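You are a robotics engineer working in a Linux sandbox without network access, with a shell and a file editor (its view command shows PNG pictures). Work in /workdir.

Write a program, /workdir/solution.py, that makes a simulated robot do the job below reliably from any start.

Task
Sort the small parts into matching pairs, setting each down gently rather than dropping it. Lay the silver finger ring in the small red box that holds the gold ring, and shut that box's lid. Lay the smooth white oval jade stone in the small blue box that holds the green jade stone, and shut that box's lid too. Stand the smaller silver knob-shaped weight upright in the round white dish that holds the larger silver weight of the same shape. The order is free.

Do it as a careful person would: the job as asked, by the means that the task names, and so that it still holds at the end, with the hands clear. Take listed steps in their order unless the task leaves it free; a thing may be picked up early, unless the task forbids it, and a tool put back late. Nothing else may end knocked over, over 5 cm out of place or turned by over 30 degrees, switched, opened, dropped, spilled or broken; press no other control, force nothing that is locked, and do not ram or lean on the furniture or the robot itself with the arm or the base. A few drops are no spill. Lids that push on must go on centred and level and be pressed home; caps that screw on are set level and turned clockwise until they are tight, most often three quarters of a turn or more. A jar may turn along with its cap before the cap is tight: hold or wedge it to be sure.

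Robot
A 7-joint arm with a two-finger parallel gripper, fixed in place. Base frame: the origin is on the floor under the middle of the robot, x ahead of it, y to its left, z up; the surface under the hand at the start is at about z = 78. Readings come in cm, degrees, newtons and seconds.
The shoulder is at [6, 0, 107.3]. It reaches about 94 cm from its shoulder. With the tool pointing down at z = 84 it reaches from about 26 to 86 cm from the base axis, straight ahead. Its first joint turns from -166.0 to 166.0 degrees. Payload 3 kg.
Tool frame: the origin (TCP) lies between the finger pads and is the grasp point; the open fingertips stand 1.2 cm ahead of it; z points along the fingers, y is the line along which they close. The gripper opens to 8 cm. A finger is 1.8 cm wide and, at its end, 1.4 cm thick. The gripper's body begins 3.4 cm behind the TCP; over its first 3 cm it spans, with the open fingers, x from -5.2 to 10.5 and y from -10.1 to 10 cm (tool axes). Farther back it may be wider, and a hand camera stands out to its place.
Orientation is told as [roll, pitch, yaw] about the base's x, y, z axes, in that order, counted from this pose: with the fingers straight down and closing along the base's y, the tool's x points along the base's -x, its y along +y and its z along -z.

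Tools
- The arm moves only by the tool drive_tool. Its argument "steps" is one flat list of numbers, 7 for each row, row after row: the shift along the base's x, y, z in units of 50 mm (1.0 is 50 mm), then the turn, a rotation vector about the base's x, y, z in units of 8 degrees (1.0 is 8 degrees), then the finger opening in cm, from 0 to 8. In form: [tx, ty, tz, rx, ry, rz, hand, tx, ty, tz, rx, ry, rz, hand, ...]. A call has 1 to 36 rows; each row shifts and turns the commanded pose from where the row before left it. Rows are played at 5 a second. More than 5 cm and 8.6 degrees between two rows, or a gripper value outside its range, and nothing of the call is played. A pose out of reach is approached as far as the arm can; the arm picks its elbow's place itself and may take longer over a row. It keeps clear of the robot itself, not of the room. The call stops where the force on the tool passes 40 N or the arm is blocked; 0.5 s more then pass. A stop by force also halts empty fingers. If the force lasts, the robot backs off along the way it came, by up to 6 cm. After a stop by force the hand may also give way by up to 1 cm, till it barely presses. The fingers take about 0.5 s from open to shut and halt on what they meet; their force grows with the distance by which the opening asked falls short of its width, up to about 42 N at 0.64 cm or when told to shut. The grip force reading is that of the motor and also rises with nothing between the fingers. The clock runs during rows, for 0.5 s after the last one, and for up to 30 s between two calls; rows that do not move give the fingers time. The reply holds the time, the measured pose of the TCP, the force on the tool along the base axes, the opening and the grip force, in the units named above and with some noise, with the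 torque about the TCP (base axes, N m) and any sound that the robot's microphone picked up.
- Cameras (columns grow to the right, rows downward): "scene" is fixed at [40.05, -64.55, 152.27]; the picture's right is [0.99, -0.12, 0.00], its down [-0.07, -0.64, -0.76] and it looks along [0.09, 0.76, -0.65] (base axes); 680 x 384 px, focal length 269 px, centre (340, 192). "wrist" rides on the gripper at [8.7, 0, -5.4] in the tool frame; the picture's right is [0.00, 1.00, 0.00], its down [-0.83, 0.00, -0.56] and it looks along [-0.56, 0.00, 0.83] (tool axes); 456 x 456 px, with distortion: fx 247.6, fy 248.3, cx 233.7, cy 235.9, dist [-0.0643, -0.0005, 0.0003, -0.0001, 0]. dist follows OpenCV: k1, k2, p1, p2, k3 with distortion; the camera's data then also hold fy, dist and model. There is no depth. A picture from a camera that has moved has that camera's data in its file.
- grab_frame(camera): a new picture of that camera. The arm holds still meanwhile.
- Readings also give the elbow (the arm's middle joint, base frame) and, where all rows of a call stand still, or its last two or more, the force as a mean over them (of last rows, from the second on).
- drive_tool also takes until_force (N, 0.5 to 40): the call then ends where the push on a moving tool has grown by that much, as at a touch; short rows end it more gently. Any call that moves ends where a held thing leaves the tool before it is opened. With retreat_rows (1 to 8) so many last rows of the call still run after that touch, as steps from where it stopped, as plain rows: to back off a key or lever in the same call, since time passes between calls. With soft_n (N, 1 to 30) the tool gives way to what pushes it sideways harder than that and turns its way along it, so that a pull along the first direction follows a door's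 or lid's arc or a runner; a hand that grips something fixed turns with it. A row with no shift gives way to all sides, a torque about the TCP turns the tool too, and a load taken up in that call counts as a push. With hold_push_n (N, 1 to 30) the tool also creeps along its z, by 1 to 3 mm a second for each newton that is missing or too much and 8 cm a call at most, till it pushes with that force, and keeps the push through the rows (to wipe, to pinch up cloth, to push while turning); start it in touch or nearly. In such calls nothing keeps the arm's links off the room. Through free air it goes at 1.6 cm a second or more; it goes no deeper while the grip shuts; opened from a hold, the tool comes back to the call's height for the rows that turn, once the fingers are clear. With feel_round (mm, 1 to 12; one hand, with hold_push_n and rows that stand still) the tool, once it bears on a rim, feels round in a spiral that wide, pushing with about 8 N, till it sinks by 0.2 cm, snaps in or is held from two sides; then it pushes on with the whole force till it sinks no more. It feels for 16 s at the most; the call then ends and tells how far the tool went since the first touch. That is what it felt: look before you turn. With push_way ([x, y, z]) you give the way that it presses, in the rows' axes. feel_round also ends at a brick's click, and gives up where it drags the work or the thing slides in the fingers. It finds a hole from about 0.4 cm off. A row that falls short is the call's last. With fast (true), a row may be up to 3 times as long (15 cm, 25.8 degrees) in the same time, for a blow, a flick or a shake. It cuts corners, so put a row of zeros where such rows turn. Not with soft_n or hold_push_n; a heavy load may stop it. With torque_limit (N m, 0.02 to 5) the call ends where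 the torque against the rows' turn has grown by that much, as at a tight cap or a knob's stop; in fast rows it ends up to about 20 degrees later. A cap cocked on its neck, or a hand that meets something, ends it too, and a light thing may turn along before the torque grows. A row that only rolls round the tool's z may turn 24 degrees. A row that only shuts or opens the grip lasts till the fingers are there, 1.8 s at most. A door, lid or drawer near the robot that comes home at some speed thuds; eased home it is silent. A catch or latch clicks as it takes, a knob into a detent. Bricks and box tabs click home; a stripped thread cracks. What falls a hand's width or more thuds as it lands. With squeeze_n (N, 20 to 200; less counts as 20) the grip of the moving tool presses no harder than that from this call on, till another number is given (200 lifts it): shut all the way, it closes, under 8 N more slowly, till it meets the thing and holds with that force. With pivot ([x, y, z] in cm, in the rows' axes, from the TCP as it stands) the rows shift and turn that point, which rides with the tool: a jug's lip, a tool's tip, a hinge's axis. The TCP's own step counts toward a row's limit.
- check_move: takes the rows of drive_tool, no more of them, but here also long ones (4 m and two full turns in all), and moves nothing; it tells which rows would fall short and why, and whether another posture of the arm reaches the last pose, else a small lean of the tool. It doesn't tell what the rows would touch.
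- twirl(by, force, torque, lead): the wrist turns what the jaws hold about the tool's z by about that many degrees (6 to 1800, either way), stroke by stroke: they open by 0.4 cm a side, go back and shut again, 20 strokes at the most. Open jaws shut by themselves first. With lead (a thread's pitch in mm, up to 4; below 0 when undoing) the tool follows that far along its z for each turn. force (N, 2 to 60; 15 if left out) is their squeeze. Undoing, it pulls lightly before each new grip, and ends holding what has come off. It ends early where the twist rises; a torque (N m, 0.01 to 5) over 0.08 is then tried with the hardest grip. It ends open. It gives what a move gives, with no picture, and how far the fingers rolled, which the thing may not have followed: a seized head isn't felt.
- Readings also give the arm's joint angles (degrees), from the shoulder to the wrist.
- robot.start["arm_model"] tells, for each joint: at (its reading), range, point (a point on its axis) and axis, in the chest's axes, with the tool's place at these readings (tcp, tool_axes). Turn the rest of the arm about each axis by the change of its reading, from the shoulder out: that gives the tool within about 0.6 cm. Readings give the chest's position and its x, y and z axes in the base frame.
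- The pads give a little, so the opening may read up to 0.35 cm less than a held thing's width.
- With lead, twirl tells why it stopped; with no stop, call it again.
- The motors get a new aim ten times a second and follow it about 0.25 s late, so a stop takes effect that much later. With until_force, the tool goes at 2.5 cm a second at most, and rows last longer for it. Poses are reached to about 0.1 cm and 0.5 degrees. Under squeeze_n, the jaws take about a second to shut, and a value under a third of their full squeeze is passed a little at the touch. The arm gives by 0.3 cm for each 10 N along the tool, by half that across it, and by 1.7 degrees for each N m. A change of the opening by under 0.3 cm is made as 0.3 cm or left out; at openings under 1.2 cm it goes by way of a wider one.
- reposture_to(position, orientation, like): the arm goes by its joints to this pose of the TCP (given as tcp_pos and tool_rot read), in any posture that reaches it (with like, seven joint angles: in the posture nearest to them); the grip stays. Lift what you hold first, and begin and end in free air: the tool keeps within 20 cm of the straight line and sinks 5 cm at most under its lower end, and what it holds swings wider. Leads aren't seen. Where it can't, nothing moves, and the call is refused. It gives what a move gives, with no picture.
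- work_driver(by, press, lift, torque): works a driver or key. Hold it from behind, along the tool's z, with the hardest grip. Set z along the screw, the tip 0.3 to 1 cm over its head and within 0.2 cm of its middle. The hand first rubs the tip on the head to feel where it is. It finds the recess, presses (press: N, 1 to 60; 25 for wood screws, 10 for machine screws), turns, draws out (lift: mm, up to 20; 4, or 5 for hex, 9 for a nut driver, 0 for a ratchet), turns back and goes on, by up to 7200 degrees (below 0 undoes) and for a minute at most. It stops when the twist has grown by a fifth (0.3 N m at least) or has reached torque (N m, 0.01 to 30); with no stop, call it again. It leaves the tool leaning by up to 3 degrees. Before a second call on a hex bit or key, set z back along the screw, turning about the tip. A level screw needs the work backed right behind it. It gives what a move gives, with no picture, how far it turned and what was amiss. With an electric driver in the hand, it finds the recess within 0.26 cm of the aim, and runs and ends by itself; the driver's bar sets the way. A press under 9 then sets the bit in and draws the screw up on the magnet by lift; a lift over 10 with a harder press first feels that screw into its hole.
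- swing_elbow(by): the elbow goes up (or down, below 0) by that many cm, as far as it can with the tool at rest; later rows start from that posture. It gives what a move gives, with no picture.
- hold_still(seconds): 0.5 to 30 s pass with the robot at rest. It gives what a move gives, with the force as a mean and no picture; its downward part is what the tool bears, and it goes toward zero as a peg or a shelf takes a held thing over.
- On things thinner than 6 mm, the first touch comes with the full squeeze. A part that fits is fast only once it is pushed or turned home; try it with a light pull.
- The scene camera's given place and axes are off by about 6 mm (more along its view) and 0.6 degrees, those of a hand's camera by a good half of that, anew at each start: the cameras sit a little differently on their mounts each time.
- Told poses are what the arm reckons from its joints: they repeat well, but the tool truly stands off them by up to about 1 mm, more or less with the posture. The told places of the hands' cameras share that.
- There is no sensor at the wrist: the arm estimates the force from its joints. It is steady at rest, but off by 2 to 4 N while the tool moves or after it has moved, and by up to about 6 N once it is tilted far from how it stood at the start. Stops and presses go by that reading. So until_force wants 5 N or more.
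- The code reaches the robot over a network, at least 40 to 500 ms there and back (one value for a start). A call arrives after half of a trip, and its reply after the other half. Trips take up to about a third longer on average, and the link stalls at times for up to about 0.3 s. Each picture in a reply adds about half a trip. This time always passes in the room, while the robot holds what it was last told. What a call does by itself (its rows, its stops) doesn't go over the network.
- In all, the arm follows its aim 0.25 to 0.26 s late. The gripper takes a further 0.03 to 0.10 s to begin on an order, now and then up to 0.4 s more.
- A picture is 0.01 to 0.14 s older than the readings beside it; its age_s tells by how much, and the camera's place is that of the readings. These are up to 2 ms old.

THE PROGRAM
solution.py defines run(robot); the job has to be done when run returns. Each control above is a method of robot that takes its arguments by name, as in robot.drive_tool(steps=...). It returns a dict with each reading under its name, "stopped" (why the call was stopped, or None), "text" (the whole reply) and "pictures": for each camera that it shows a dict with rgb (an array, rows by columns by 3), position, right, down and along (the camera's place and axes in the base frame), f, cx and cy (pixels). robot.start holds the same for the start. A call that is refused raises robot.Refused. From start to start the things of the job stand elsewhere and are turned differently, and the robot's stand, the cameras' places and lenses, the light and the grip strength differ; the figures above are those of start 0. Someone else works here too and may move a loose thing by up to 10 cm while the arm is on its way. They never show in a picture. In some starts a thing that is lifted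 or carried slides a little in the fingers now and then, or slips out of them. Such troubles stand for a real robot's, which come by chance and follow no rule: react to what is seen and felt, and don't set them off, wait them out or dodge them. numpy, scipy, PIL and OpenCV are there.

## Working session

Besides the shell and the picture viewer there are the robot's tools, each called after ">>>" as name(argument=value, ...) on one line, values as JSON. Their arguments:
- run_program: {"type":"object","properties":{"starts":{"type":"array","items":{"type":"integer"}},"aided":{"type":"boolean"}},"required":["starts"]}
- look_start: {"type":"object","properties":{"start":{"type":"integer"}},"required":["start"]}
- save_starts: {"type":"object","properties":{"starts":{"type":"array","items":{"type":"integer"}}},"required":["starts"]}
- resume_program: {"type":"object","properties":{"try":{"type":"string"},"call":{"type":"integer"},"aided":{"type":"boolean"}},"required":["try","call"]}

Start 0 reads:
t: 0.0
tcp_pos: [0.65, 55.89, 103.92]
tool_rot: [0.0, 0.0, 0.0]
contact_force: [0.0, 0.0, 0.0]
moment: [0.0, 0.0, 0.0]
gripper_width: 8.0
gripper_force: 0.1
joint angles: [95.9, 4.1, -0.4, 118.3, 0.0, 57.6, 95.4]
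elbow: [5.01, 10.4, 138.21]
chest position: [0.0, -0.01, 107.31]
chest axes: [[1.0, 0.0, 0.0], [0.0, 1.0, 0.0], [0.0, 0.0, 1.0]]
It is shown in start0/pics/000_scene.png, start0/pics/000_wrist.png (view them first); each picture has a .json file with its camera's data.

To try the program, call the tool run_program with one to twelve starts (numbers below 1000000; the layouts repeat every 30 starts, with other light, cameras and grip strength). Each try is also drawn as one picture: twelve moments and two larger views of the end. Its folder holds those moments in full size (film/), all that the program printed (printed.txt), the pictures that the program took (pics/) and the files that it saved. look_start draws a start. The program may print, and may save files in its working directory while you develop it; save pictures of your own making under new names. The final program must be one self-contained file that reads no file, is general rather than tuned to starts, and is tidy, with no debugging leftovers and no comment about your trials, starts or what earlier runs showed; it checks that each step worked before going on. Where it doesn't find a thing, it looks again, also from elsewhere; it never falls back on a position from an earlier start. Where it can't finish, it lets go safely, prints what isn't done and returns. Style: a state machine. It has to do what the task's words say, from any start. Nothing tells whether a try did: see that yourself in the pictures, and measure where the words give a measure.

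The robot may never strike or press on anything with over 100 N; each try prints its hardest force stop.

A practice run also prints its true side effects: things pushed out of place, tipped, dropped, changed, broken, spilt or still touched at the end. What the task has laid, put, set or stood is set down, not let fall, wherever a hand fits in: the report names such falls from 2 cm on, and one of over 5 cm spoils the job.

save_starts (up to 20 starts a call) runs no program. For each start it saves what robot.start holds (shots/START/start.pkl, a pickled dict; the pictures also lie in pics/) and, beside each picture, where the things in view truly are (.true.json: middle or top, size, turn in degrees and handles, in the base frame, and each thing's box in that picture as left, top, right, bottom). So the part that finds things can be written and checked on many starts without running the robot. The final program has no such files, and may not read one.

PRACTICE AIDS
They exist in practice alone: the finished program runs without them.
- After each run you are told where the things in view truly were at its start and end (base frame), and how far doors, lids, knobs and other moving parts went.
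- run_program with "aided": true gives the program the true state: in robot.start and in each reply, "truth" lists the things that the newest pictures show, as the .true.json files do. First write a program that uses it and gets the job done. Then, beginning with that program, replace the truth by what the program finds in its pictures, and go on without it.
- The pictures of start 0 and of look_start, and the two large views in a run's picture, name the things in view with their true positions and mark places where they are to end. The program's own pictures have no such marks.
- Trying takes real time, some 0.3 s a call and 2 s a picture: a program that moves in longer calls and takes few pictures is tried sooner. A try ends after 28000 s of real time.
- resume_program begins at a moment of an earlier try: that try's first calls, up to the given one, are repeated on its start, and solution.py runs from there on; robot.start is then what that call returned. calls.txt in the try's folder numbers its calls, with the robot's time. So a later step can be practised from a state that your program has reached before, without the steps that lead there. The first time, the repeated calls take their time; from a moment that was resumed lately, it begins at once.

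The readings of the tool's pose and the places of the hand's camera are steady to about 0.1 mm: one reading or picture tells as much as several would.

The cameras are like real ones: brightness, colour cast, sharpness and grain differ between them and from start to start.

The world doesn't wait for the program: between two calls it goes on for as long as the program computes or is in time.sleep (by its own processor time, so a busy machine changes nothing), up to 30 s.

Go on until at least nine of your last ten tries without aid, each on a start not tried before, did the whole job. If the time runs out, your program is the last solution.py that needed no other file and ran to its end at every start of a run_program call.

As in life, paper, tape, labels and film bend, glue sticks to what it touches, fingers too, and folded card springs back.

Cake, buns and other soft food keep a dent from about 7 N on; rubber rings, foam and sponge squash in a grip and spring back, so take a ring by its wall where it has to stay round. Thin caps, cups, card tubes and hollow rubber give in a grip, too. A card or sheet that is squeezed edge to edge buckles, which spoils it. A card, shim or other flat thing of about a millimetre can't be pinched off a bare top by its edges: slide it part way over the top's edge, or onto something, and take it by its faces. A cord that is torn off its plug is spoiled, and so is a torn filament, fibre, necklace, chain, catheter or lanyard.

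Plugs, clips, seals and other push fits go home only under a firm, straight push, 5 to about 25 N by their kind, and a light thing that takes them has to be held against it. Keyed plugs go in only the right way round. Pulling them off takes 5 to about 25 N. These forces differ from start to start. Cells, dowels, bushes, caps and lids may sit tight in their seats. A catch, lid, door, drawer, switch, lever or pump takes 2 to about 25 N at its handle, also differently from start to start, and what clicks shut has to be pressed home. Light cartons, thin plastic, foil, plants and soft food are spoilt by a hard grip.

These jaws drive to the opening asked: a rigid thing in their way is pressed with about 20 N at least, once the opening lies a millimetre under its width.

```bash
cd /workdir; ls -laR . | head -50; cat start0/pics/*.json; nproc; free -g; python3 -c "import cv2, scipy, numpy; print(cv2.__version__, scipy.__version__, numpy.__version__)"; pip list 2>/dev/null
```

```text
.:
total 16
drwxr-xr-x  4 agent agent 4096 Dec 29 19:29 .
drwxr-xr-x 22 root  root  4096 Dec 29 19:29 ..
drwxr-xr-x  2 agent agent 4096 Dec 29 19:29 pics
drwxr-xr-x  3 agent agent 4096 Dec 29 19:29 start0

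./pics:
total 8
drwxr-xr-x 2 agent agent 4096 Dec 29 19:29 .
drwxr-xr-x 4 agent agent 4096 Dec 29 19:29 ..

./start0:
total 12
drwxr-xr-x 3 agent agent 4096 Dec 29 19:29 .
drwxr-xr-x 4 agent agent 4096 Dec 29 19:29 ..
drwxr-xr-x 2 agent agent 4096 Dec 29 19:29 pics

./start0/pics:
total 700
drwxr-xr-x 2 agent agent   4096 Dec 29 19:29 .
drwxr-xr-x 3 agent agent   4096 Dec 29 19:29 ..
-rw-r--r-- 1 agent agent    196 Jan  1  1970 000_scene.json
-rw-r--r-- 1 agent agent 396707 Jan  1  1970 000_scene.png
-rw-r--r-- 1 agent agent    274 Jan  1  1970 000_wrist.json
-rw-r--r-- 1 agent agent 300023 Jan  1  1970 000_wrist.png
{"position": [40.05, -64.55, 152.27], "right": [0.9933, -0.1157, 0.0], "down": [-0.075, -0.6433, -0.7619], "along": [0.0882, 0.7568, -0.6477], "f": 268.9, "cx": 340.0, "cy": 192.0, "age_s": 0.048}{"position": [-7.99, 55.87, 109.35], "right": [-0.0006, 1.0, 0.0013], "down": [0.8269, -0.0002, 0.5623], "along": [0.5623, 0.0013, -0.8269], "f": 247.6, "cx": 233.7, "cy": 235.9, "fy": 248.3, "dist": [-0.0643, -0.0005, 0.0003, -0.0001, 0], "model": "radial", "age_s": 0.035}2
               total        used        free      shared  buff/cache   available
Mem:               3           0           3           0           0           3
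Swap:              0           0           0
4.12.0 1.16.1 2.3.5
```

View /workdir/start0/pics/000_scene.png

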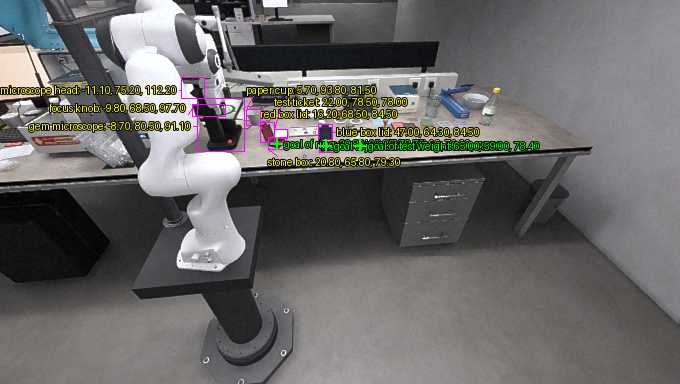

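View /workdir/start0/pics/000_wrist.png

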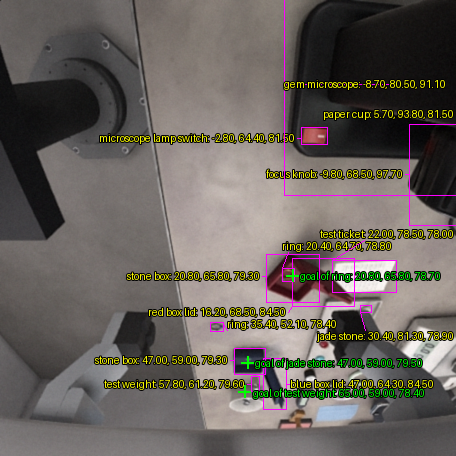

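>>> save_starts(starts=[0,1,2,3,4,5,6,7,8,9,10,11,12,13,14,15,16,17,18,19])

```text
shots/0: start.pkl, pics/000_scene.true.json, pics/000_wrist.true.json
shots/1: start.pkl, pics/000_scene.true.json, pics/000_wrist.true.json
shots/2: start.pkl, pics/000_scene.true.json, pics/000_wrist.true.json
shots/3: start.pkl, pics/000_scene.true.json, pics/000_wrist.true.json
shots/4: start.pkl, pics/000_scene.true.json, pics/000_wrist.true.json
shots/5: start.pkl, pics/000_scene.true.json, pics/000_wrist.true.json
shots/6: start.pkl, pics/000_scene.true.json, pics/000_wrist.true.json
shots/7: start.pkl, pics/000_scene.true.json, pics/000_wrist.true.json
shots/8: start.pkl, pics/000_scene.true.json, pics/000_wrist.true.json
shots/9: start.pkl, pics/000_scene.true.json, pics/000_wrist.true.json
shots/10: start.pkl, pics/000_scene.true.json, pics/000_wrist.true.json
shots/11: start.pkl, pics/000_scene.true.json, pics/000_wrist.true.json
shots/12: start.pkl, pics/000_scene.true.json, pics/000_wrist.true.json
shots/13: start.pkl, pics/000_scene.true.json, pics/000_wrist.true.json
shots/14: start.pkl, pics/000_scene.true.json, pics/000_wrist.true.json
shots/15: start.pkl, pics/000_scene.true.json, pics/000_wrist.true.json
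shots/16: start.pkl, pics/000_scene.true.json, pics/000_wrist.true.json
shots/17: start.pkl, pics/000_scene.true.json, pics/000_wrist.true.json
shots/18: start.pkl, pics/000_scene.true.json, pics/000_wrist.true.json
shots/19: start.pkl, pics/000_scene.true.json, pics/000_wrist.true.json
```

>>> look_start(start=1)

```text
t: 0.0
tcp_pos: [31.77, 38.81, 101.86]
tool_rot: [0.1, 0.0, -0.2]
contact_force: [0.0, 0.0, 0.0]
moment: [0.0, 0.0, 0.0]
gripper_width: 7.99
gripper_force: 0.1
joint angles: [56.2, -10.2, 0.2, 138.5, 0.2, 51.7, 56.5]
elbow: [7.4, 2.1, 139.91]
chest position: [0.0, -0.0, 107.3]
chest axes: [[1.0, 0.0, 0.0], [0.0, 1.0, 0.0], [0.0, 0.0, 1.0]]
pictures: runs/002_start1/pics/000_scene.png, runs/002_start1/pics/000_wrist.png
```

>>> save_starts(starts=[20,21,22,23,24,25,26,27,28,29])

```text
shots/20: start.pkl, pics/000_scene.true.json, pics/000_wrist.true.json
shots/21: start.pkl, pics/000_scene.true.json, pics/000_wrist.true.json
shots/22: start.pkl, pics/000_scene.true.json, pics/000_wrist.true.json
shots/23: start.pkl, pics/000_scene.true.json, pics/000_wrist.true.json
shots/24: start.pkl, pics/000_scene.true.json, pics/000_wrist.true.json
shots/25: start.pkl, pics/000_scene.true.json, pics/000_wrist.true.json
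shots/26: start.pkl, pics/000_scene.true.json, pics/000_wrist.true.json
shots/27: start.pkl, pics/000_scene.true.json, pics/000_wrist.true.json
shots/28: start.pkl, pics/000_scene.true.json, pics/000_wrist.true.json
shots/29: start.pkl, pics/000_scene.true.json, pics/000_wrist.true.json
```

```bash
cd /workdir; ls -R shots/0; cat shots/0/pics/*.true.json; python3 -c "
import pickle
d=pickle.load(open('shots/0/start.pkl','rb'))
for k,v in d.items():
    if k=='pictures':
        for c,p in v.items(): print(c,{kk:(vv if kk!='rgb' else vv.shape) for kk,vv in p.items()})
    else: print(k,v)
"
```

```text
shots/0:
pics
start.pkl

shots/0/pics:
000_scene.json
000_scene.png
000_scene.true.json
000_wrist.json
000_wrist.png
000_wrist.true.json
{"time_s": 0.0, "things": [{"name": "ring", "centre": [35.4, 52.1, 78.4], "size": [2.2, 2.7, 0.8], "yaw": -166.0, "tilt": 0, "foot_top_z": [78.0, 78.8]}, {"name": "stone box", "centre": [20.8, 65.8, 79.3], "size": [7.0, 7.0, 2.6], "yaw": 60.0, "tilt": 0, "foot_top_z": [78.0, 80.6], "box": [268, 137, 286, 149]}, {"name": "red box lid", "centre": [16.2, 68.5, 84.5], "handles": [[15.2, 69.0, 88.3]], "moves": "turns", "axis": [-0.5, -0.87, 0.0], "pivot": [17.7, 67.6, 80.7], "now": 105.0, "shut_open": [0.0, 105.0], "box": [260, 122, 274, 142]}, {"name": "jade stone", "centre": [30.4, 81.3, 78.9], "size": [3.2, 1.9, 1.1], "yaw": 148.0, "tilt": 0, "foot_top_z": [78.4, 79.5]}, {"name": "stone box", "centre": [47.0, 59.0, 79.3], "size": [7.0, 7.0, 2.6], "yaw": 0.0, "tilt": 0, "foot_top_z": [78.0, 80.6], "box": [319, 141, 334, 152]}, {"name": "blue box lid", "centre": [47.0, 64.3, 84.5], "handles": [[47.0, 65.4, 88.3]], "moves": "turns", "axis": [-1.0, 0.0, 0.0], "pivot": [47.0, 62.6, 80.7], "now": 105.0, "shut_open": [0.0, 105.0], "box": [318, 124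, 332, 141]}, {"name": "test weight", "centre": [57.8, 61.2, 79.6], "size": [1.8, 1.8, 3.2], "yaw": -152.0, "tilt": 0, "foot_top_z": [78.0, 81.2]}, {"name": "gel dish", "top": [65.0, 59.0, 78.4], "size": [5.7, 5.7], "yaw": 0.0}, {"name": "focus knob", "centre": [-9.8, 68.5, 97.7], "handles": [[-4.3, 68.5, 97.7]], "moves": "turns", "axis": [1.0, 0.0, 0.0], "pivot": [-9.8, 68.5, 97.7], "now": -0.8, "shut_open": [-90.0, 180.0], "box": [192, 104, 225, 116]}, {"name": "microscope head", "centre": [-11.1, 75.2, 112.2], "moves": "slides", "axis": [0.0, 0.0, 1.0], "now": -0.0, "shut_open": [-0.6, 1.2], "box": [181, 77, 204, 98]}, {"name": "microscope lamp switch", "centre": [-2.8, 64.4, 81.5], "handles": [[-2.8, 65.1, 82.1]], "moves": "turns", "axis": [-1.0, 0.0, 0.0], "pivot": [-2.8, 64.5, 81.2], "now": -12.0, "shut_open": [-12.0, 12.0]}, {"name": "gem microscope", "centre": [-8.7, 80.5, 91.1], "size": [19.4, 37.1, 26.2], "yaw": 0.0, "tilt": 0, "foot_top_z": [78.0, 104.2], "box": [197, 98, 244, 151]}, {"name": "ring", "centre": [20.4, 64.7, 78.8], "size": [2.2, 2.7, 0.8], "yaw": 60.0, "tilt": 0, "foot_top_z": [78.4, 79.2]}, {"name": "test ticket", "centre": [22.0, 78.5, 78.0], "size": [7.4, 10.5, 0.0], "yaw": 3.0, "tilt": 0, "foot_top_z": [78.0, 78.0], "box": [274, 129, 287, 138]}, {"name": "paper cup", "centre": [5.7, 93.8, 81.5], "size": [8.4, 8.2, 7.1], "yaw": 0.0, "tilt": 0, "foot_top_z": [78.0, 85.1], "box": [246, 109, 260, 125]}]}{"time_s": 0.0, "things": [{"name": "ring", "centre": [35.4, 52.1, 78.4], "size": [2.2, 2.7, 0.8], "yaw": -166.0, "tilt": 0, "foot_top_z": [78.0, 78.8], "box": [210, 322, 223, 331]}, {"name": "stone box", "centre": [20.8, 65.8, 79.3], "size": [7.0, 7.0, 2.6], "yaw": 60.0, "tilt": 0, "foot_top_z": [78.0, 80.6], "box": [266, 254, 319, 302]}, {"name":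 "red box lid", "centre": [16.2, 68.5, 84.5], "handles": [[15.2, 69.0, 88.3]], "moves": "turns", "axis": [-0.5, -0.87, 0.0], "pivot": [17.7, 67.6, 80.7], "now": 105.0, "shut_open": [0.0, 105.0], "box": [292, 258, 354, 306]}, {"name": "jade stone", "centre": [30.4, 81.3, 78.9], "size": [3.2, 1.9, 1.1], "yaw": 148.0, "tilt": 0, "foot_top_z": [78.4, 79.5], "box": [360, 305, 371, 312]}, {"name": "stone box", "centre": [47.0, 59.0, 79.3], "size": [7.0, 7.0, 2.6], "yaw": 0.0, "tilt": 0, "foot_top_z": [78.0, 80.6], "box": [234, 348, 265, 374]}, {"name": "blue box lid", "centre": [47.0, 64.3, 84.5], "handles": [[47.0, 65.4, 88.3]], "moves": "turns", "axis": [-1.0, 0.0, 0.0], "pivot": [47.0, 62.6, 80.7], "now": 105.0, "shut_open": [0.0, 105.0], "box": [263, 358, 286, 409]}, {"name": "test weight", "centre": [57.8, 61.2, 79.6], "size": [1.8, 1.8, 3.2], "yaw": -152.0, "tilt": 0, "foot_top_z": [78.0, 81.2], "box": [251, 376, 259, 391]}, {"name": "gel dish", "top": [65.0, 59.0, 78.4], "size": [5.7, 5.7], "yaw": 0.0}, {"name": "focus knob", "centre": [-9.8, 68.5, 97.7], "handles": [[-4.3, 68.5, 97.7]], "moves": "turns", "axis": [1.0, 0.0, 0.0], "pivot": [-9.8, 68.5, 97.7], "now": -0.8, "shut_open": [-90.0, 180.0], "box": [409, 124, 493, 225]}, {"name": "microscope head", "centre": [-11.1, 75.2, 112.2], "moves": "slides", "axis": [0.0, 0.0, 1.0], "now": -0.0, "shut_open": [-0.6, 1.2]}, {"name": "microscope lamp switch", "centre": [-2.8, 64.4, 81.5], "handles": [[-2.8, 65.1, 82.1]], "moves": "turns", "axis": [-1.0, 0.0, 0.0], "pivot": [-2.8, 64.5, 81.2], "now": -12.0, "shut_open": [-12.0, 12.0], "box": [301, 127, 327, 144]}, {"name": "gem microscope", "centre": [-8.7, 80.5, 91.1], "size": [19.4, 37.1, 26.2], "yaw": 0.0, "tilt": 0, "foot_top_z": [78.0, 104.2], "box": [284, -23, 493, 195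]}, {"name": "ring", "centre": [20.4, 64.7, 78.8], "size": [2.2, 2.7, 0.8], "yaw": 60.0, "tilt": 0, "foot_top_z": [78.4, 79.2], "box": [282, 268, 294, 281]}, {"name": "test ticket", "centre": [22.0, 78.5, 78.0], "size": [7.4, 10.5, 0.0], "yaw": 3.0, "tilt": 0, "foot_top_z": [78.0, 78.0], "box": [332, 260, 396, 292]}, {"name": "paper cup", "centre": [5.7, 93.8, 81.5], "size": [8.4, 8.2, 7.1], "yaw": 0.0, "tilt": 0, "foot_top_z": [78.0, 85.1], "box": [485, 225, 493, 234]}]}stopped None
text t: 0.0
tcp_pos: [0.65, 55.89, 103.92]
tool_rot: [0.0, 0.0, 0.0]
contact_force: [0.0, 0.0, 0.0]
moment: [0.0, 0.0, 0.0]
gripper_width: 8.0
gripper_force: 0.1
joint angles: [95.9, 4.1, -0.4, 118.3, 0.0, 57.6, 95.4]
elbow: [5.01, 10.4, 138.21]
chest position: [0.0, -0.01, 107.31]
chest axes: [[1.0, 0.0, 0.0], [0.0, 1.0, 0.0], [0.0, 0.0, 1.0]]
t 0.0
tcp_pos [0.65, 55.89, 103.92]
tool_rot [0.0, 0.0, 0.0]
contact_force [0.0, 0.0, 0.0]
moment [0.0, 0.0, 0.0]
gripper_width 8.0
gripper_force 0.1
joint angles [95.9, 4.1, -0.4, 118.3, 0.0, 57.6, 95.4]
elbow [5.01, 10.4, 138.21]
chest position [0.0, -0.01, 107.31]
chest axes [[1.0, 0.0, 0.0], [0.0, 1.0, 0.0], [0.0, 0.0, 1.0]]
scene {'position': array([ 40.05, -64.55, 152.27]), 'right': array([ 0.9933, -0.1157,  0.    ]), 'down': array([-0.075 , -0.6433, -0.7619]), 'along': array([ 0.0882,  0.7568, -0.6477]), 'f': 268.9, 'cx': 340.0, 'cy': 192.0, 'age_s': 0.048, 'rgb': (384, 680, 3)}
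wrist {'position': array([ -7.99,  55.87, 109.35]), 'right': array([-6.0e-04,  1.0e+00,  1.3e-03]), 'down': array([ 8.269e-01, -2.000e-04,  5.623e-01]), 'along': array([ 0.5623,  0.0013, -0.8269]), 'f': 247.6, 'cx': 233.7, 'cy': 235.9, 'fy': 248.3, 'dist': array([-0.0643, -0.0005,  0.0003, -0.0001,  0.    ]), 'model': 'radial', 'age_s': 0.035, 'rgb': (456, 456, 3)}
arm_model {'at': [95.89, 4.09, -0.43, 118.3, 0.03, 57.56, 95.43], 'range': [[-164.0, 164.0], [-99.0, 99.0], [-164.0, 164.0], [6.0, 174.0], [-164.0, 164.0], [-33.0, 179.0], [-209.0, 119.0]], 'point': [[6.0, 0.0, 0.0], [6.0, 0.0, 0.0], [5.77, 2.24, 31.52], [4.99, 10.43, 30.93], [1.49, 47.11, 17.33], [1.49, 47.11, 17.33], [0.65, 55.88, 6.63]], 'axis': [[0.0, 0.0, 1.0], [-0.9947, -0.1026, 0.0], [-0.0073, 0.0709, 0.9975], [-0.9955, -0.0951, -0.0005], [-0.08, 0.8406, -0.5357], [-0.9955, -0.0948, -0.0001], [0.0, 0.0008, -1.0]], 'slides': [False, False, False, False, False, False, False], 'tcp': [0.65, 55.89, -3.37], 'tool_axes': [[-1.0, -0.0002, 0.0], [-0.0002, 1.0, 0.0008], [0.0, 0.0008, -1.0]]}
```

View /workdir/runs/002_start1/pics/000_wrist.png

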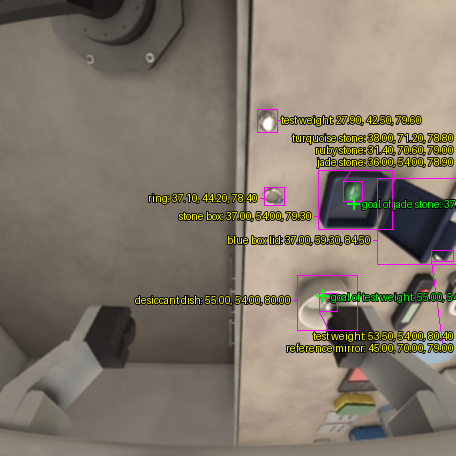

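View /workdir/runs/002_start1/pics/000_scene.png

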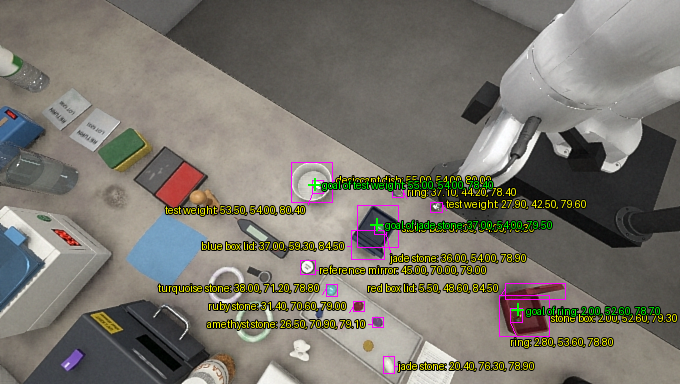

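```bash
cd /workdir; mkdir -p dev; cat > dev/tab.py <<'E'
import json,pickle,numpy as np
for s in range(30):
    d=pickle.load(open(f'shots/{s}/start.pkl','rb'))
    th={}
    for c in ('scene','wrist'):
        for t in json.load(open(f'shots/{s}/pics/000_{c}.true.json'))['things']:
            th[(t['name'],tuple(t.get('centre',t.get('top'))))]=t
    sc=d['pictures']['scene']
    print('==',s,'tcp',d['tcp_pos'],d['tool_rot'],'cam',sc['position'],sc['f'],sc['rgb'].shape,d['pictures']['wrist']['rgb'].shape,d['pictures']['wrist']['f'],d['chest position'])
    for k,t in sorted(th.items()):
        if any(w in k[0] for w in ('ring','box','jade','weight','dish')):
            print('   ',k[0],k[1],t.get('size',''),t.get('yaw',''),t.get('foot_top_z',''),t.get('now',''),t.get('tilt',''))
    print('    other:',[k[0] for k in sorted(th) if not any(w in k[0] for w in ('ring','box','jade','weight','dish'))])
E
python3 dev/tab.py | head -190
```

```text
== 0 tcp [0.65, 55.89, 103.92] [0.0, 0.0, 0.0] cam [ 40.05 -64.55 152.27] 268.9 (384, 680, 3) (456, 456, 3) 247.6 [0.0, -0.01, 107.31]
    blue box lid (47.0, 64.3, 84.5)    105.0 
    gel dish (65.0, 59.0, 78.4) [5.7, 5.7] 0.0   
    jade stone (30.4, 81.3, 78.9) [3.2, 1.9, 1.1] 148.0 [78.4, 79.5]  0
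    red box lid (16.2, 68.5, 84.5)    105.0 
    ring (20.4, 64.7, 78.8) [2.2, 2.7, 0.8] 60.0 [78.4, 79.2]  0
    ring (35.4, 52.1, 78.4) [2.2, 2.7, 0.8] -166.0 [78.0, 78.8]  0
    stone box (20.8, 65.8, 79.3) [7.0, 7.0, 2.6] 60.0 [78.0, 80.6]  0
    stone box (47.0, 59.0, 79.3) [7.0, 7.0, 2.6] 0.0 [78.0, 80.6]  0
    test weight (57.8, 61.2, 79.6) [1.8, 1.8, 3.2] -152.0 [78.0, 81.2]  0
    other: ['focus knob', 'gem microscope', 'microscope head', 'microscope lamp switch', 'paper cup', 'test ticket']
== 1 tcp [31.77, 38.81, 101.86] [0.1, 0.0, -0.2] cam [ 40.09  64.87 135.67] 241.5 (384, 680, 3) (456, 456, 3) 247.6 [0.0, -0.0, 107.3]
    blue box lid (37.0, 59.3, 84.5)    105.0 
    desiccant dish (55.0, 54.0, 80.0) [9.2, 9.0, 4.0] 0.0 [78.0, 82.0]  0
    gel dish (55.0, 54.0, 78.4) [5.7, 5.7] 0.0   
    jade stone (20.4, 76.3, 78.9) [3.2, 1.9, 1.1] 148.0 [78.4, 79.5]  0
    jade stone (36.0, 54.0, 78.9) [3.0, 2.2, 1.0] 0.0 [78.4, 79.4]  0
    red box lid (5.5, 48.6, 84.5)    105.0 
    ring (2.8, 53.6, 78.8) [2.2, 2.7, 0.8] -139.0 [78.4, 79.2]  0
    ring (37.1, 44.2, 78.4) [2.2, 2.7, 0.8] 150.0 [78.0, 78.8]  0
    stone box (2.0, 52.6, 79.3) [7.0, 7.0, 2.6] -139.0 [78.0, 80.6]  0
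    stone box (37.0, 54.0, 79.3) [7.0, 7.0, 2.6] 0.0 [78.0, 80.6]  0
    test weight (27.9, 42.5, 79.6) [1.8, 1.8, 3.2] -53.0 [78.0, 81.2]  0
    test weight (53.5, 54.0, 80.4) [2.2, 2.2, 4.0] 0.0 [78.4, 82.4]  0
    other: ['amethyst stone', 'reference mirror', 'ruby stone', 'turquoise stone']
== 2 tcp [41.94, 27.78, 109.41] [0.0, 0.0, 0.0] cam [ 22.03  64.76 151.71] 304.7 (384, 680, 3) (456, 456, 3) 247.6 [0.0, -0.0, 107.3]
    blue box lid (42.0, 54.3, 84.5)    105.0 
    desiccant dish (60.0, 49.0, 80.0) [9.2, 9.0, 4.0] 0.0 [78.0, 82.0]  0
    gel dish (60.0, 49.0, 78.4) [5.7, 5.7] 0.0   
    jade stone (25.4, 71.3, 78.9) [3.2, 1.9, 1.1] 148.0 [78.4, 79.5]  0
    jade stone (41.0, 49.0, 78.9) [3.0, 2.2, 1.0] 0.0 [78.4, 79.4]  0
    red box lid (27.2, 51.0, 84.5)    105.0 
    ring (12.1, 36.6, 78.4) [2.2, 2.7, 0.8] -103.0 [78.0, 78.8]  0
    ring (30.3, 55.8, 78.8) [2.2, 2.7, 0.8] 159.0 [78.4, 79.2]  0
    stone box (29.1, 56.0, 79.3) [7.0, 7.0, 2.6] 159.0 [78.0, 80.6]  0
    stone box (42.0, 49.0, 79.3) [7.0, 7.0, 2.6] 0.0 [78.0, 80.6]  0
    test weight (27.0, 43.0, 79.6) [1.8, 1.8, 3.2] -90.0 [78.0, 81.2]  0
    test weight (58.5, 49.0, 80.4) [2.2, 2.2, 4.0] 0.0 [78.4, 82.4]  0
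    other: []
== 3 tcp [18.66, -52.41, 105.64] [0.0, 0.0, 0.0] cam [ 39.86 -64.69 135.76] 228.5 (384, 680, 3) (456, 456, 3) 247.6 [-0.01, 0.0, 107.29]
    blue box lid (59.3, -42.0, 84.5)    105.0 
    desiccant dish (54.0, -60.0, 80.0) [9.2, 9.0, 4.0] -90.0 [78.0, 82.0]  0
    gel dish (54.0, -60.0, 78.4) [5.7, 5.7] -90.0   
    jade stone (76.3, -25.4, 78.9) [3.2, 1.9, 1.1] 58.0 [78.4, 79.5]  0
    red box lid (46.0, 1.9, 84.5)    105.0 
    ring (60.8, -13.7, 78.4) [2.2, 2.7, 0.8] -149.0 [78.0, 78.8]  0
    stone box (46.4, -3.4, 79.3) [7.0, 7.0, 2.6] 4.0 [78.0, 80.6]  0
    stone box (54.0, -42.0, 79.3) [7.0, 7.0, 2.6] -90.0 [78.0, 80.6]  0
    test weight (54.0, -58.5, 80.4) [2.2, 2.2, 4.0] -90.0 [78.4, 82.4]  0
    test weight (57.1, -34.5, 79.6) [1.8, 1.8, 3.2] 158.0 [78.0, 81.2]  0
    other: []
== 4 tcp [40.69, 26.35, 104.32] [0.0, 0.1, -0.1] cam [  5.18  64.72 135.76] 240.0 (384, 680, 3) (456, 456, 3) 247.6 [-0.01, 0.02, 107.32]
    blue box lid (42.0, 64.3, 84.5)    105.0 
    gel dish (60.0, 59.0, 78.4) [5.7, 5.7] 0.0   
    jade stone (25.4, 81.3, 78.9) [3.2, 1.9, 1.1] 148.0 [78.4, 79.5]  0
    jade stone (41.0, 59.0, 78.9) [3.0, 2.2, 1.0] 0.0 [78.4, 79.4]  0
    red box lid (11.1, 55.5, 84.5)    105.0 
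    ring (49.3, 53.3, 78.4) [2.2, 2.7, 0.8] -63.0 [78.0, 78.8]  0
    stone box (8.6, 50.8, 79.3) [7.0, 7.0, 2.6] -27.0 [78.0, 80.6]  0
    stone box (42.0, 59.0, 79.3) [7.0, 7.0, 2.6] 0.0 [78.0, 80.6]  0
    test weight (33.2, 67.5, 79.6) [1.8, 1.8, 3.2] 154.0 [78.0, 81.2]  0
    test weight (58.5, 59.0, 80.4) [2.2, 2.2, 4.0] 0.0 [78.4, 82.4]  0
    other: []
== 5 tcp [9.25, 49.5, 111.06] [0.0, 0.0, 0.0] cam [ 39.95  64.89 151.67] 300.3 (384, 680, 3) (456, 456, 3) 247.6 [-0.01, -0.0, 107.31]
    blue box lid (42.0, 59.3, 84.5)    105.0 
    gel dish (60.0, 54.0, 78.4) [5.7, 5.7] 0.0   
    jade stone (25.4, 76.3, 78.9) [3.2, 1.9, 1.1] 148.0 [78.4, 79.5]  0
    red box lid (14.2, 51.9, 84.5)    105.0 
    ring (10.7, 42.1, 78.4) [2.2, 2.7, 0.8] 138.0 [78.0, 78.8]  0
    ring (17.5, 56.5, 78.8) [2.2, 2.7, 0.8] 157.0 [78.4, 79.2]  0
    stone box (16.3, 56.8, 79.3) [7.0, 7.0, 2.6] 157.0 [78.0, 80.6]  0
    stone box (42.0, 54.0, 79.3) [7.0, 7.0, 2.6] 0.0 [78.0, 80.6]  0
    test weight (68.2, 55.5, 79.6) [1.8, 1.8, 3.2] -40.0 [78.0, 81.2]  0
    other: ['amethyst stone', 'focus knob', 'gem microscope', 'microscope head', 'microscope lamp switch', 'test ticket', 'zoom knob']
== 6 tcp [-4.52, 40.82, 110.05] [0.1, 0.0, 0.0] cam [ 40.3  -64.52 136.12] 206.3 (384, 680, 3) (456, 456, 3) 247.6 [0.0, 0.01, 107.3]
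    blue box lid (47.0, 54.3, 84.5)    105.0 
    gel dish (65.0, 49.0, 78.4) [5.7, 5.7] 0.0   
    jade stone (30.4, 71.3, 78.9) [3.2, 1.9, 1.1] 148.0 [78.4, 79.5]  0
    red box lid (27.1, 52.8, 84.5)    105.0 
    ring (21.6, 51.9, 78.8) [2.2, 2.7, 0.8] -69.0 [78.4, 79.2]  0
    ring (23.4, 43.2, 78.4) [2.2, 2.7, 0.8] 33.0 [78.0, 78.8]  0
    stone box (22.2, 50.9, 79.3) [7.0, 7.0, 2.6] -69.0 [78.0, 80.6]  0
    stone box (47.0, 49.0, 79.3) [7.0, 7.0, 2.6] 0.0 [78.0, 80.6]  0
    test weight (60.9, 60.8, 79.6) [1.8, 1.8, 3.2] -73.0 [78.0, 81.2]  0
    other: ['focus knob', 'gem microscope', 'microscope head', 'microscope lamp switch', 'zoom knob']
== 7 tcp [19.63, 33.58, 110.35] [0.1, -0.1, -0.2] cam [  5.23  49.99 135.71] 234.9 (384, 680, 3) (456, 456, 3) 247.6 [0.01, 0.01, 107.29]
    blue box lid (42.0, 59.3, 84.5)    105.0 
    gel dish (60.0, 54.0, 78.4) [5.7, 5.7] 0.0   
    jade stone (25.4, 76.3, 78.9) [3.2, 1.9, 1.1] 148.0 [78.4, 79.5]  0
    jade stone (41.0, 54.0, 78.9) [3.0, 2.2, 1.0] 0.0 [78.4, 79.4]  0
    red box lid (13.1, 67.6, 84.5)    105.0 
    ring (12.7, 61.9, 78.8) [2.2, 2.7, 0.8] 8.0 [78.4, 79.2]  0
    ring (17.8, 50.0, 78.4) [2.2, 2.7, 0.8] 95.0 [78.0, 78.8]  0
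    stone box (13.9, 62.3, 79.3) [7.0, 7.0, 2.6] 8.0 [78.0, 80.6]  0
    stone box (42.0, 54.0, 79.3) [7.0, 7.0, 2.6] 0.0 [78.0, 80.6]  0
    test weight (55.8, 43.8, 79.6) [1.8, 1.8, 3.2] -153.0 [78.0, 81.2]  0
    other: []
== 8 tcp [41.89, 36.47, 103.41] [0.0, 0.0, 0.2] cam [ 22.22  50.09 135.46] 227.4 (384, 680, 3) (456, 456, 3) 247.6 [0.01, -0.0, 107.31]
    blue box lid (42.0, 64.3, 84.5)    105.0 
    desiccant dish (60.0, 59.0, 80.0) [9.2, 9.0, 4.0] 0.0 [78.0, 82.0]  0
    gel dish (60.0, 59.0, 78.4) [5.7, 5.7] 0.0   
    jade stone (25.4, 81.3, 78.9) [3.2, 1.9, 1.1] 148.0 [78.4, 79.5]  0
    jade stone (41.0, 59.0, 78.9) [3.0, 2.2, 1.0] 0.0 [78.4, 79.4]  0
    red box lid (8.4, 45.9, 84.5)    105.0 
    ring (13.6, 48.0, 78.8) [2.2, 2.7, 0.8] 124.0 [78.4, 79.2]  0
    ring (17.8, 63.1, 78.4) [2.2, 2.7, 0.8] 115.0 [78.0, 78.8]  0
    stone box (12.8, 48.9, 79.3) [7.0, 7.0, 2.6] 124.0 [78.0, 80.6]  0
    stone box (42.0, 59.0, 79.3) [7.0, 7.0, 2.6] 0.0 [78.0, 80.6]  0
    test weight (34.8, 59.4, 79.6) [1.8, 1.8, 3.2] -72.0 [78.0, 81.2]  0
    test weight (58.5, 59.0, 80.4) [2.2, 2.2, 4.0] 0.0 [78.4, 82.4]  0
    other: []
== 9 tcp [44.23, 21.45, 112.37] [0.0, 0.0, 0.0] cam [ 22.19  64.81 151.73] 286.9 (384, 680, 3) (456, 456, 3) 247.6 [-0.0, -0.0, 107.31]
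    blue box lid (47.0, 59.3, 84.5)    105.0 
    gel dish (65.0, 54.0, 78.4) [5.7, 5.7] 0.0   
    jade stone (30.4, 76.3, 78.9) [3.2, 1.9, 1.1] 148.0 [78.4, 79.5]  0
    red box lid (20.4, 50.4, 84.5)    105.0 
    ring (38.6, 54.8, 78.4) [2.2, 2.7, 0.8] 57.0 [78.0, 78.8]  0
    stone box (20.3, 55.7, 79.3) [7.0, 7.0, 2.6] -179.0 [78.0, 80.6]  0
    stone box (47.0, 54.0, 79.3) [7.0, 7.0, 2.6] 0.0 [78.0, 80.6]  0
    test weight (60.1, 62.5, 79.6) [1.8, 1.8, 3.2] 157.0 [78.0, 81.2]  0
    other: []
== 10 tcp [35.37, 43.45, 103.21] [0.0, -0.1, 0.0] cam [  5.19  65.12 151.71] 240.2 (384, 680, 3) (456, 456, 3) 247.6 [-0.02, 0.01, 107.31]
    blue box lid (42.0, 59.3, 84.5)    105.0 
    desiccant dish (60.0, 54.0, 80.0) [9.2, 9.0, 4.0] 0.0 [78.0, 82.0]  0
    gel dish (60.0, 54.0, 78.4) [5.7, 5.7] 0.0   
    jade stone (25.4, 76.3, 78.9) [3.2, 1.9, 1.1] 148.0 [78.4, 79.5]  0
    jade stone (41.0, 54.0, 78.9) [3.0, 2.2, 1.0] 0.0 [78.4, 79.4]  0
    red box lid (10.3, 55.4, 84.5)    105.0 
    ring (51.9, 56.6, 78.4) [2.2, 2.7, 0.8] 4.0 [78.0, 78.8]  0
    stone box (15.4, 56.9, 79.3) [7.0, 7.0, 2.6] 107.0 [78.0, 80.6]  0
    stone box (42.0, 54.0, 79.3) [7.0, 7.0, 2.6] 0.0 [78.0, 80.6]  0
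    test weight (28.7, 46.0, 79.6) [1.8, 1.8, 3.2] 99.0 [78.0, 81.2]  0
    test weight (58.5, 54.0, 80.4) [2.2, 2.2, 4.0] 0.0 [78.4, 82.4]  0
    other: ['amethyst stone', 'reference mirror', 'ruby stone', 'sorting tray', 'turquoise stone']
== 11 tcp [20.64, 37.29, 105.09] [0.0, 0.0, 0.0] cam [  5.06  64.88 151.67] 301.6 (384, 680, 3) (456, 456, 3) 247.6 [0.01, -0.0, 107.31]
    blue box lid (42.0, 59.3, 84.5)    105.0 
    gel dish (60.0, 54.0, 78.4) [5.7, 5.7] 0.0   
    jade stone (25.4, 76.3, 78.9) [3.2, 1.9, 1.1] 148.0 [78.4, 79.5]  0
    jade stone (41.0, 54.0, 78.9) [3.0, 2.2, 1.0] 0.0 [78.4, 79.4]  0
    red box lid (27.7, 62.5, 84.5)    105.0 
    ring (26.2, 42.1, 78.4) [2.2, 2.7, 0.8] -134.0 [78.0, 78.8]  0
    ring (32.3, 59.2, 78.8) [2.2, 2.7, 0.8] 66.0 [78.4, 79.2]  0
    stone box (32.6, 60.4, 79.3) [7.0, 7.0, 2.6] 66.0 [78.0, 80.6]  0
    stone box (42.0, 54.0, 79.3) [7.0, 7.0, 2.6] 0.0 [78.0, 80.6]  0
    test weight (68.9, 46.1, 79.6) [1.8, 1.8, 3.2] -152.0 [78.0, 81.2]  0
    other: ['amethyst stone', 'focus knob', 'microscope lamp switch', 'zoom knob']
== 12 tcp [31.16, 39.92, 108.71] [0.0, 0.0, 0.0] cam [  5.49 -64.8  152.  ] 233.5 (384, 680, 3) (456, 456, 3) 247.6 [0.01, 0.01, 107.3]
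    blue box lid (68.1, 15.8, 84.5)    105.0 
    gel dish (77.1, -0.7, 78.4) [5.7, 5.7] -45.0   
    jade stone (68.4, 39.6, 78.9) [3.2, 1.9, 1.1] 103.0 [78.4, 79.5]  0
    red box lid (37.5, 34.5, 84.5)    105.0 
    ring (38.1, 40.1, 78.8) [2.2, 2.7, 0.8] -174.0 [78.4, 79.2]  0
    ring (60.2, 23.3, 78.4) [2.2, 2.7, 0.8] -133.0 [78.0, 78.8]  0
    stone box (36.9, 39.7, 79.3) [7.0, 7.0, 2.6] -174.0 [78.0, 80.6]  0
    stone box (64.3, 12.0, 79.3) [7.0, 7.0, 2.6] -45.0 [78.0, 80.6]  0
    test weight (57.4, 16.8, 79.6) [1.8, 1.8, 3.2] 9.0 [78.0, 81.2]  0
    other: ['focus knob', 'gem microscope', 'microscope head', 'microscope lamp switch', 'test ticket']
== 13 tcp [12.01, 46.8, 104.74] [0.0, 0.0, 0.1] cam [ 39.85  64.79 135.71] 243.5 (384, 680, 3) (456, 456, 3) 247.6 [-0.0, 0.0, 107.31]
    blue box lid (42.0, 59.3, 84.5)    105.0 
    gel dish (60.0, 54.0, 78.4) [5.7, 5.7] 0.0   
    jade stone (25.4, 76.3, 78.9) [3.2, 1.9, 1.1] 148.0 [78.4, 79.5]  0
    jade stone (41.0, 54.0, 78.9) [3.0, 2.2, 1.0] 0.0 [78.4, 79.4]  0
    red box lid (26.0, 58.4, 84.5)    105.0 
    ring (31.0, 55.8, 78.8) [2.2, 2.7, 0.8] 74.0 [78.4, 79.2]  0
    ring (45.3, 41.9, 78.4) [2.2, 2.7, 0.8] 13.0 [78.0, 78.8]  0
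    stone box (31.1, 57.0, 79.3) [7.0, 7.0, 2.6] 74.0 [78.0, 80.6]  0
    stone box (42.0, 54.0, 79.3) [7.0, 7.0, 2.6] 0.0 [78.0, 80.6]  0
    test weight (71.0, 54.9, 79.6) [1.8, 1.8, 3.2] -45.0 [78.0, 81.2]  0
    other: ['amethyst stone', 'focus knob', 'microscope head', 'microscope lamp switch', 'test ticket', 'zoom knob']
== 14 tcp [43.61, -25.67, 105.58] [0.0, 0.1, 0.0] cam [  5.28 -49.69 135.83] 312.4 (384, 680, 3) (456, 456, 3) 247.6 [-0.01, -0.01, 107.3]
    blue box lid (54.3, -37.0, 84.5)    105.0 
    gel dish (49.0, -55.0, 78.4) [5.7, 5.7] -90.0   
    jade stone (49.0, -36.0, 78.9) [3.0, 2.2, 1.0] -90.0 [78.4, 79.4]  0
    jade stone (71.3, -20.4, 78.9) [3.2, 1.9, 1.1] 58.0 [78.4, 79.5]  0
    red box lid (54.5, 3.5, 84.5)    105.0 
    ring (58.5, -15.2, 78.4) [2.2, 2.7, 0.8] 35.0 [78.0, 78.8]  0
    stone box (49.0, -37.0, 79.3) [7.0, 7.0, 2.6] -90.0 [78.0, 80.6]  0
    stone box (49.8, 1.1, 79.3) [7.0, 7.0, 2.6] -63.0 [78.0, 80.6]  0
    test weight (49.0, -53.5, 80.4) [2.2, 2.2, 4.0] -90.0 [78.4, 82.4]  0
    test weight (57.2, -46.0, 79.6) [1.8, 1.8, 3.2] -81.0 [78.0, 81.2]  0
    other: ['amethyst stone', 'citrine stone', 'quartz stone', 'ruby stone', 'sorting tray', 'turquoise stone']
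== 15 tcp [-4.05, 49.87, 107.33] [0.0, 0.0, 0.0] cam [ 39.77  64.98 151.7 ] 253.7 (384, 680, 3) (456, 456, 3) 247.6 [-0.0, 0.01, 107.3]
    blue box lid (37.0, 64.3, 84.5)    105.0 
    gel dish (55.0, 59.0, 78.4) [5.7, 5.7] 0.0   
    jade stone (20.4, 81.3, 78.9) [3.2, 1.9, 1.1] 148.0 [78.4, 79.5]  0
    red box lid (14.3, 44.3, 84.5)    105.0 
    ring (14.7, 49.9, 78.8) [2.2, 2.7, 0.8] -171.0 [78.4, 79.2]  0
    ring (28.7, 60.2, 78.4) [2.2, 2.7, 0.8] -159.0 [78.0, 78.8]  0
    stone box (13.5, 49.5, 79.3) [7.0, 7.0, 2.6] -171.0 [78.0, 80.6]  0
    stone box (37.0, 59.0, 79.3) [7.0, 7.0, 2.6] 0.0 [78.0, 80.6]  0Traceback (most recent call last):
  File "/workdir/dev/tab.py", line 12, in <module>
    print('   ',k[0],k[1],t.get('size',''),t.get('yaw',''),t.get('foot_top_z',''),t.get('now',''),t.get('tilt',''))
    ~~~~~^^^^^^^^^^^^^^^^^^^^^^^^^^^^^^^^^^^^^^^^^^^^^^^^^^^^^^^^^^^^^^^^^^^^^^^^^^^^^^^^^^^^^^^^^^^^^^^^^^^^^^^^^^
BrokenPipeError: [Errno 32] Broken pipe
```

```bash
cd /workdir; cat > dev/mont.py <<'E'
import cv2,numpy as np
for k in range(5):
    ims=[cv2.resize(cv2.imread(f'shots/{s}/pics/000_scene.png'),(680,384)) for s in range(k*6,k*6+6)]
    for i,im in enumerate(ims): cv2.putText(im,str(k*6+i),(5,25),0,0.9,(0,255,255),2)
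    cv2.imwrite(f'dev/sc{k}.png',np.vstack([np.hstack(ims[i:i+2]) for i in (0,2,4)]))
E
python3 dev/mont.py
```

```text
(no output)
```

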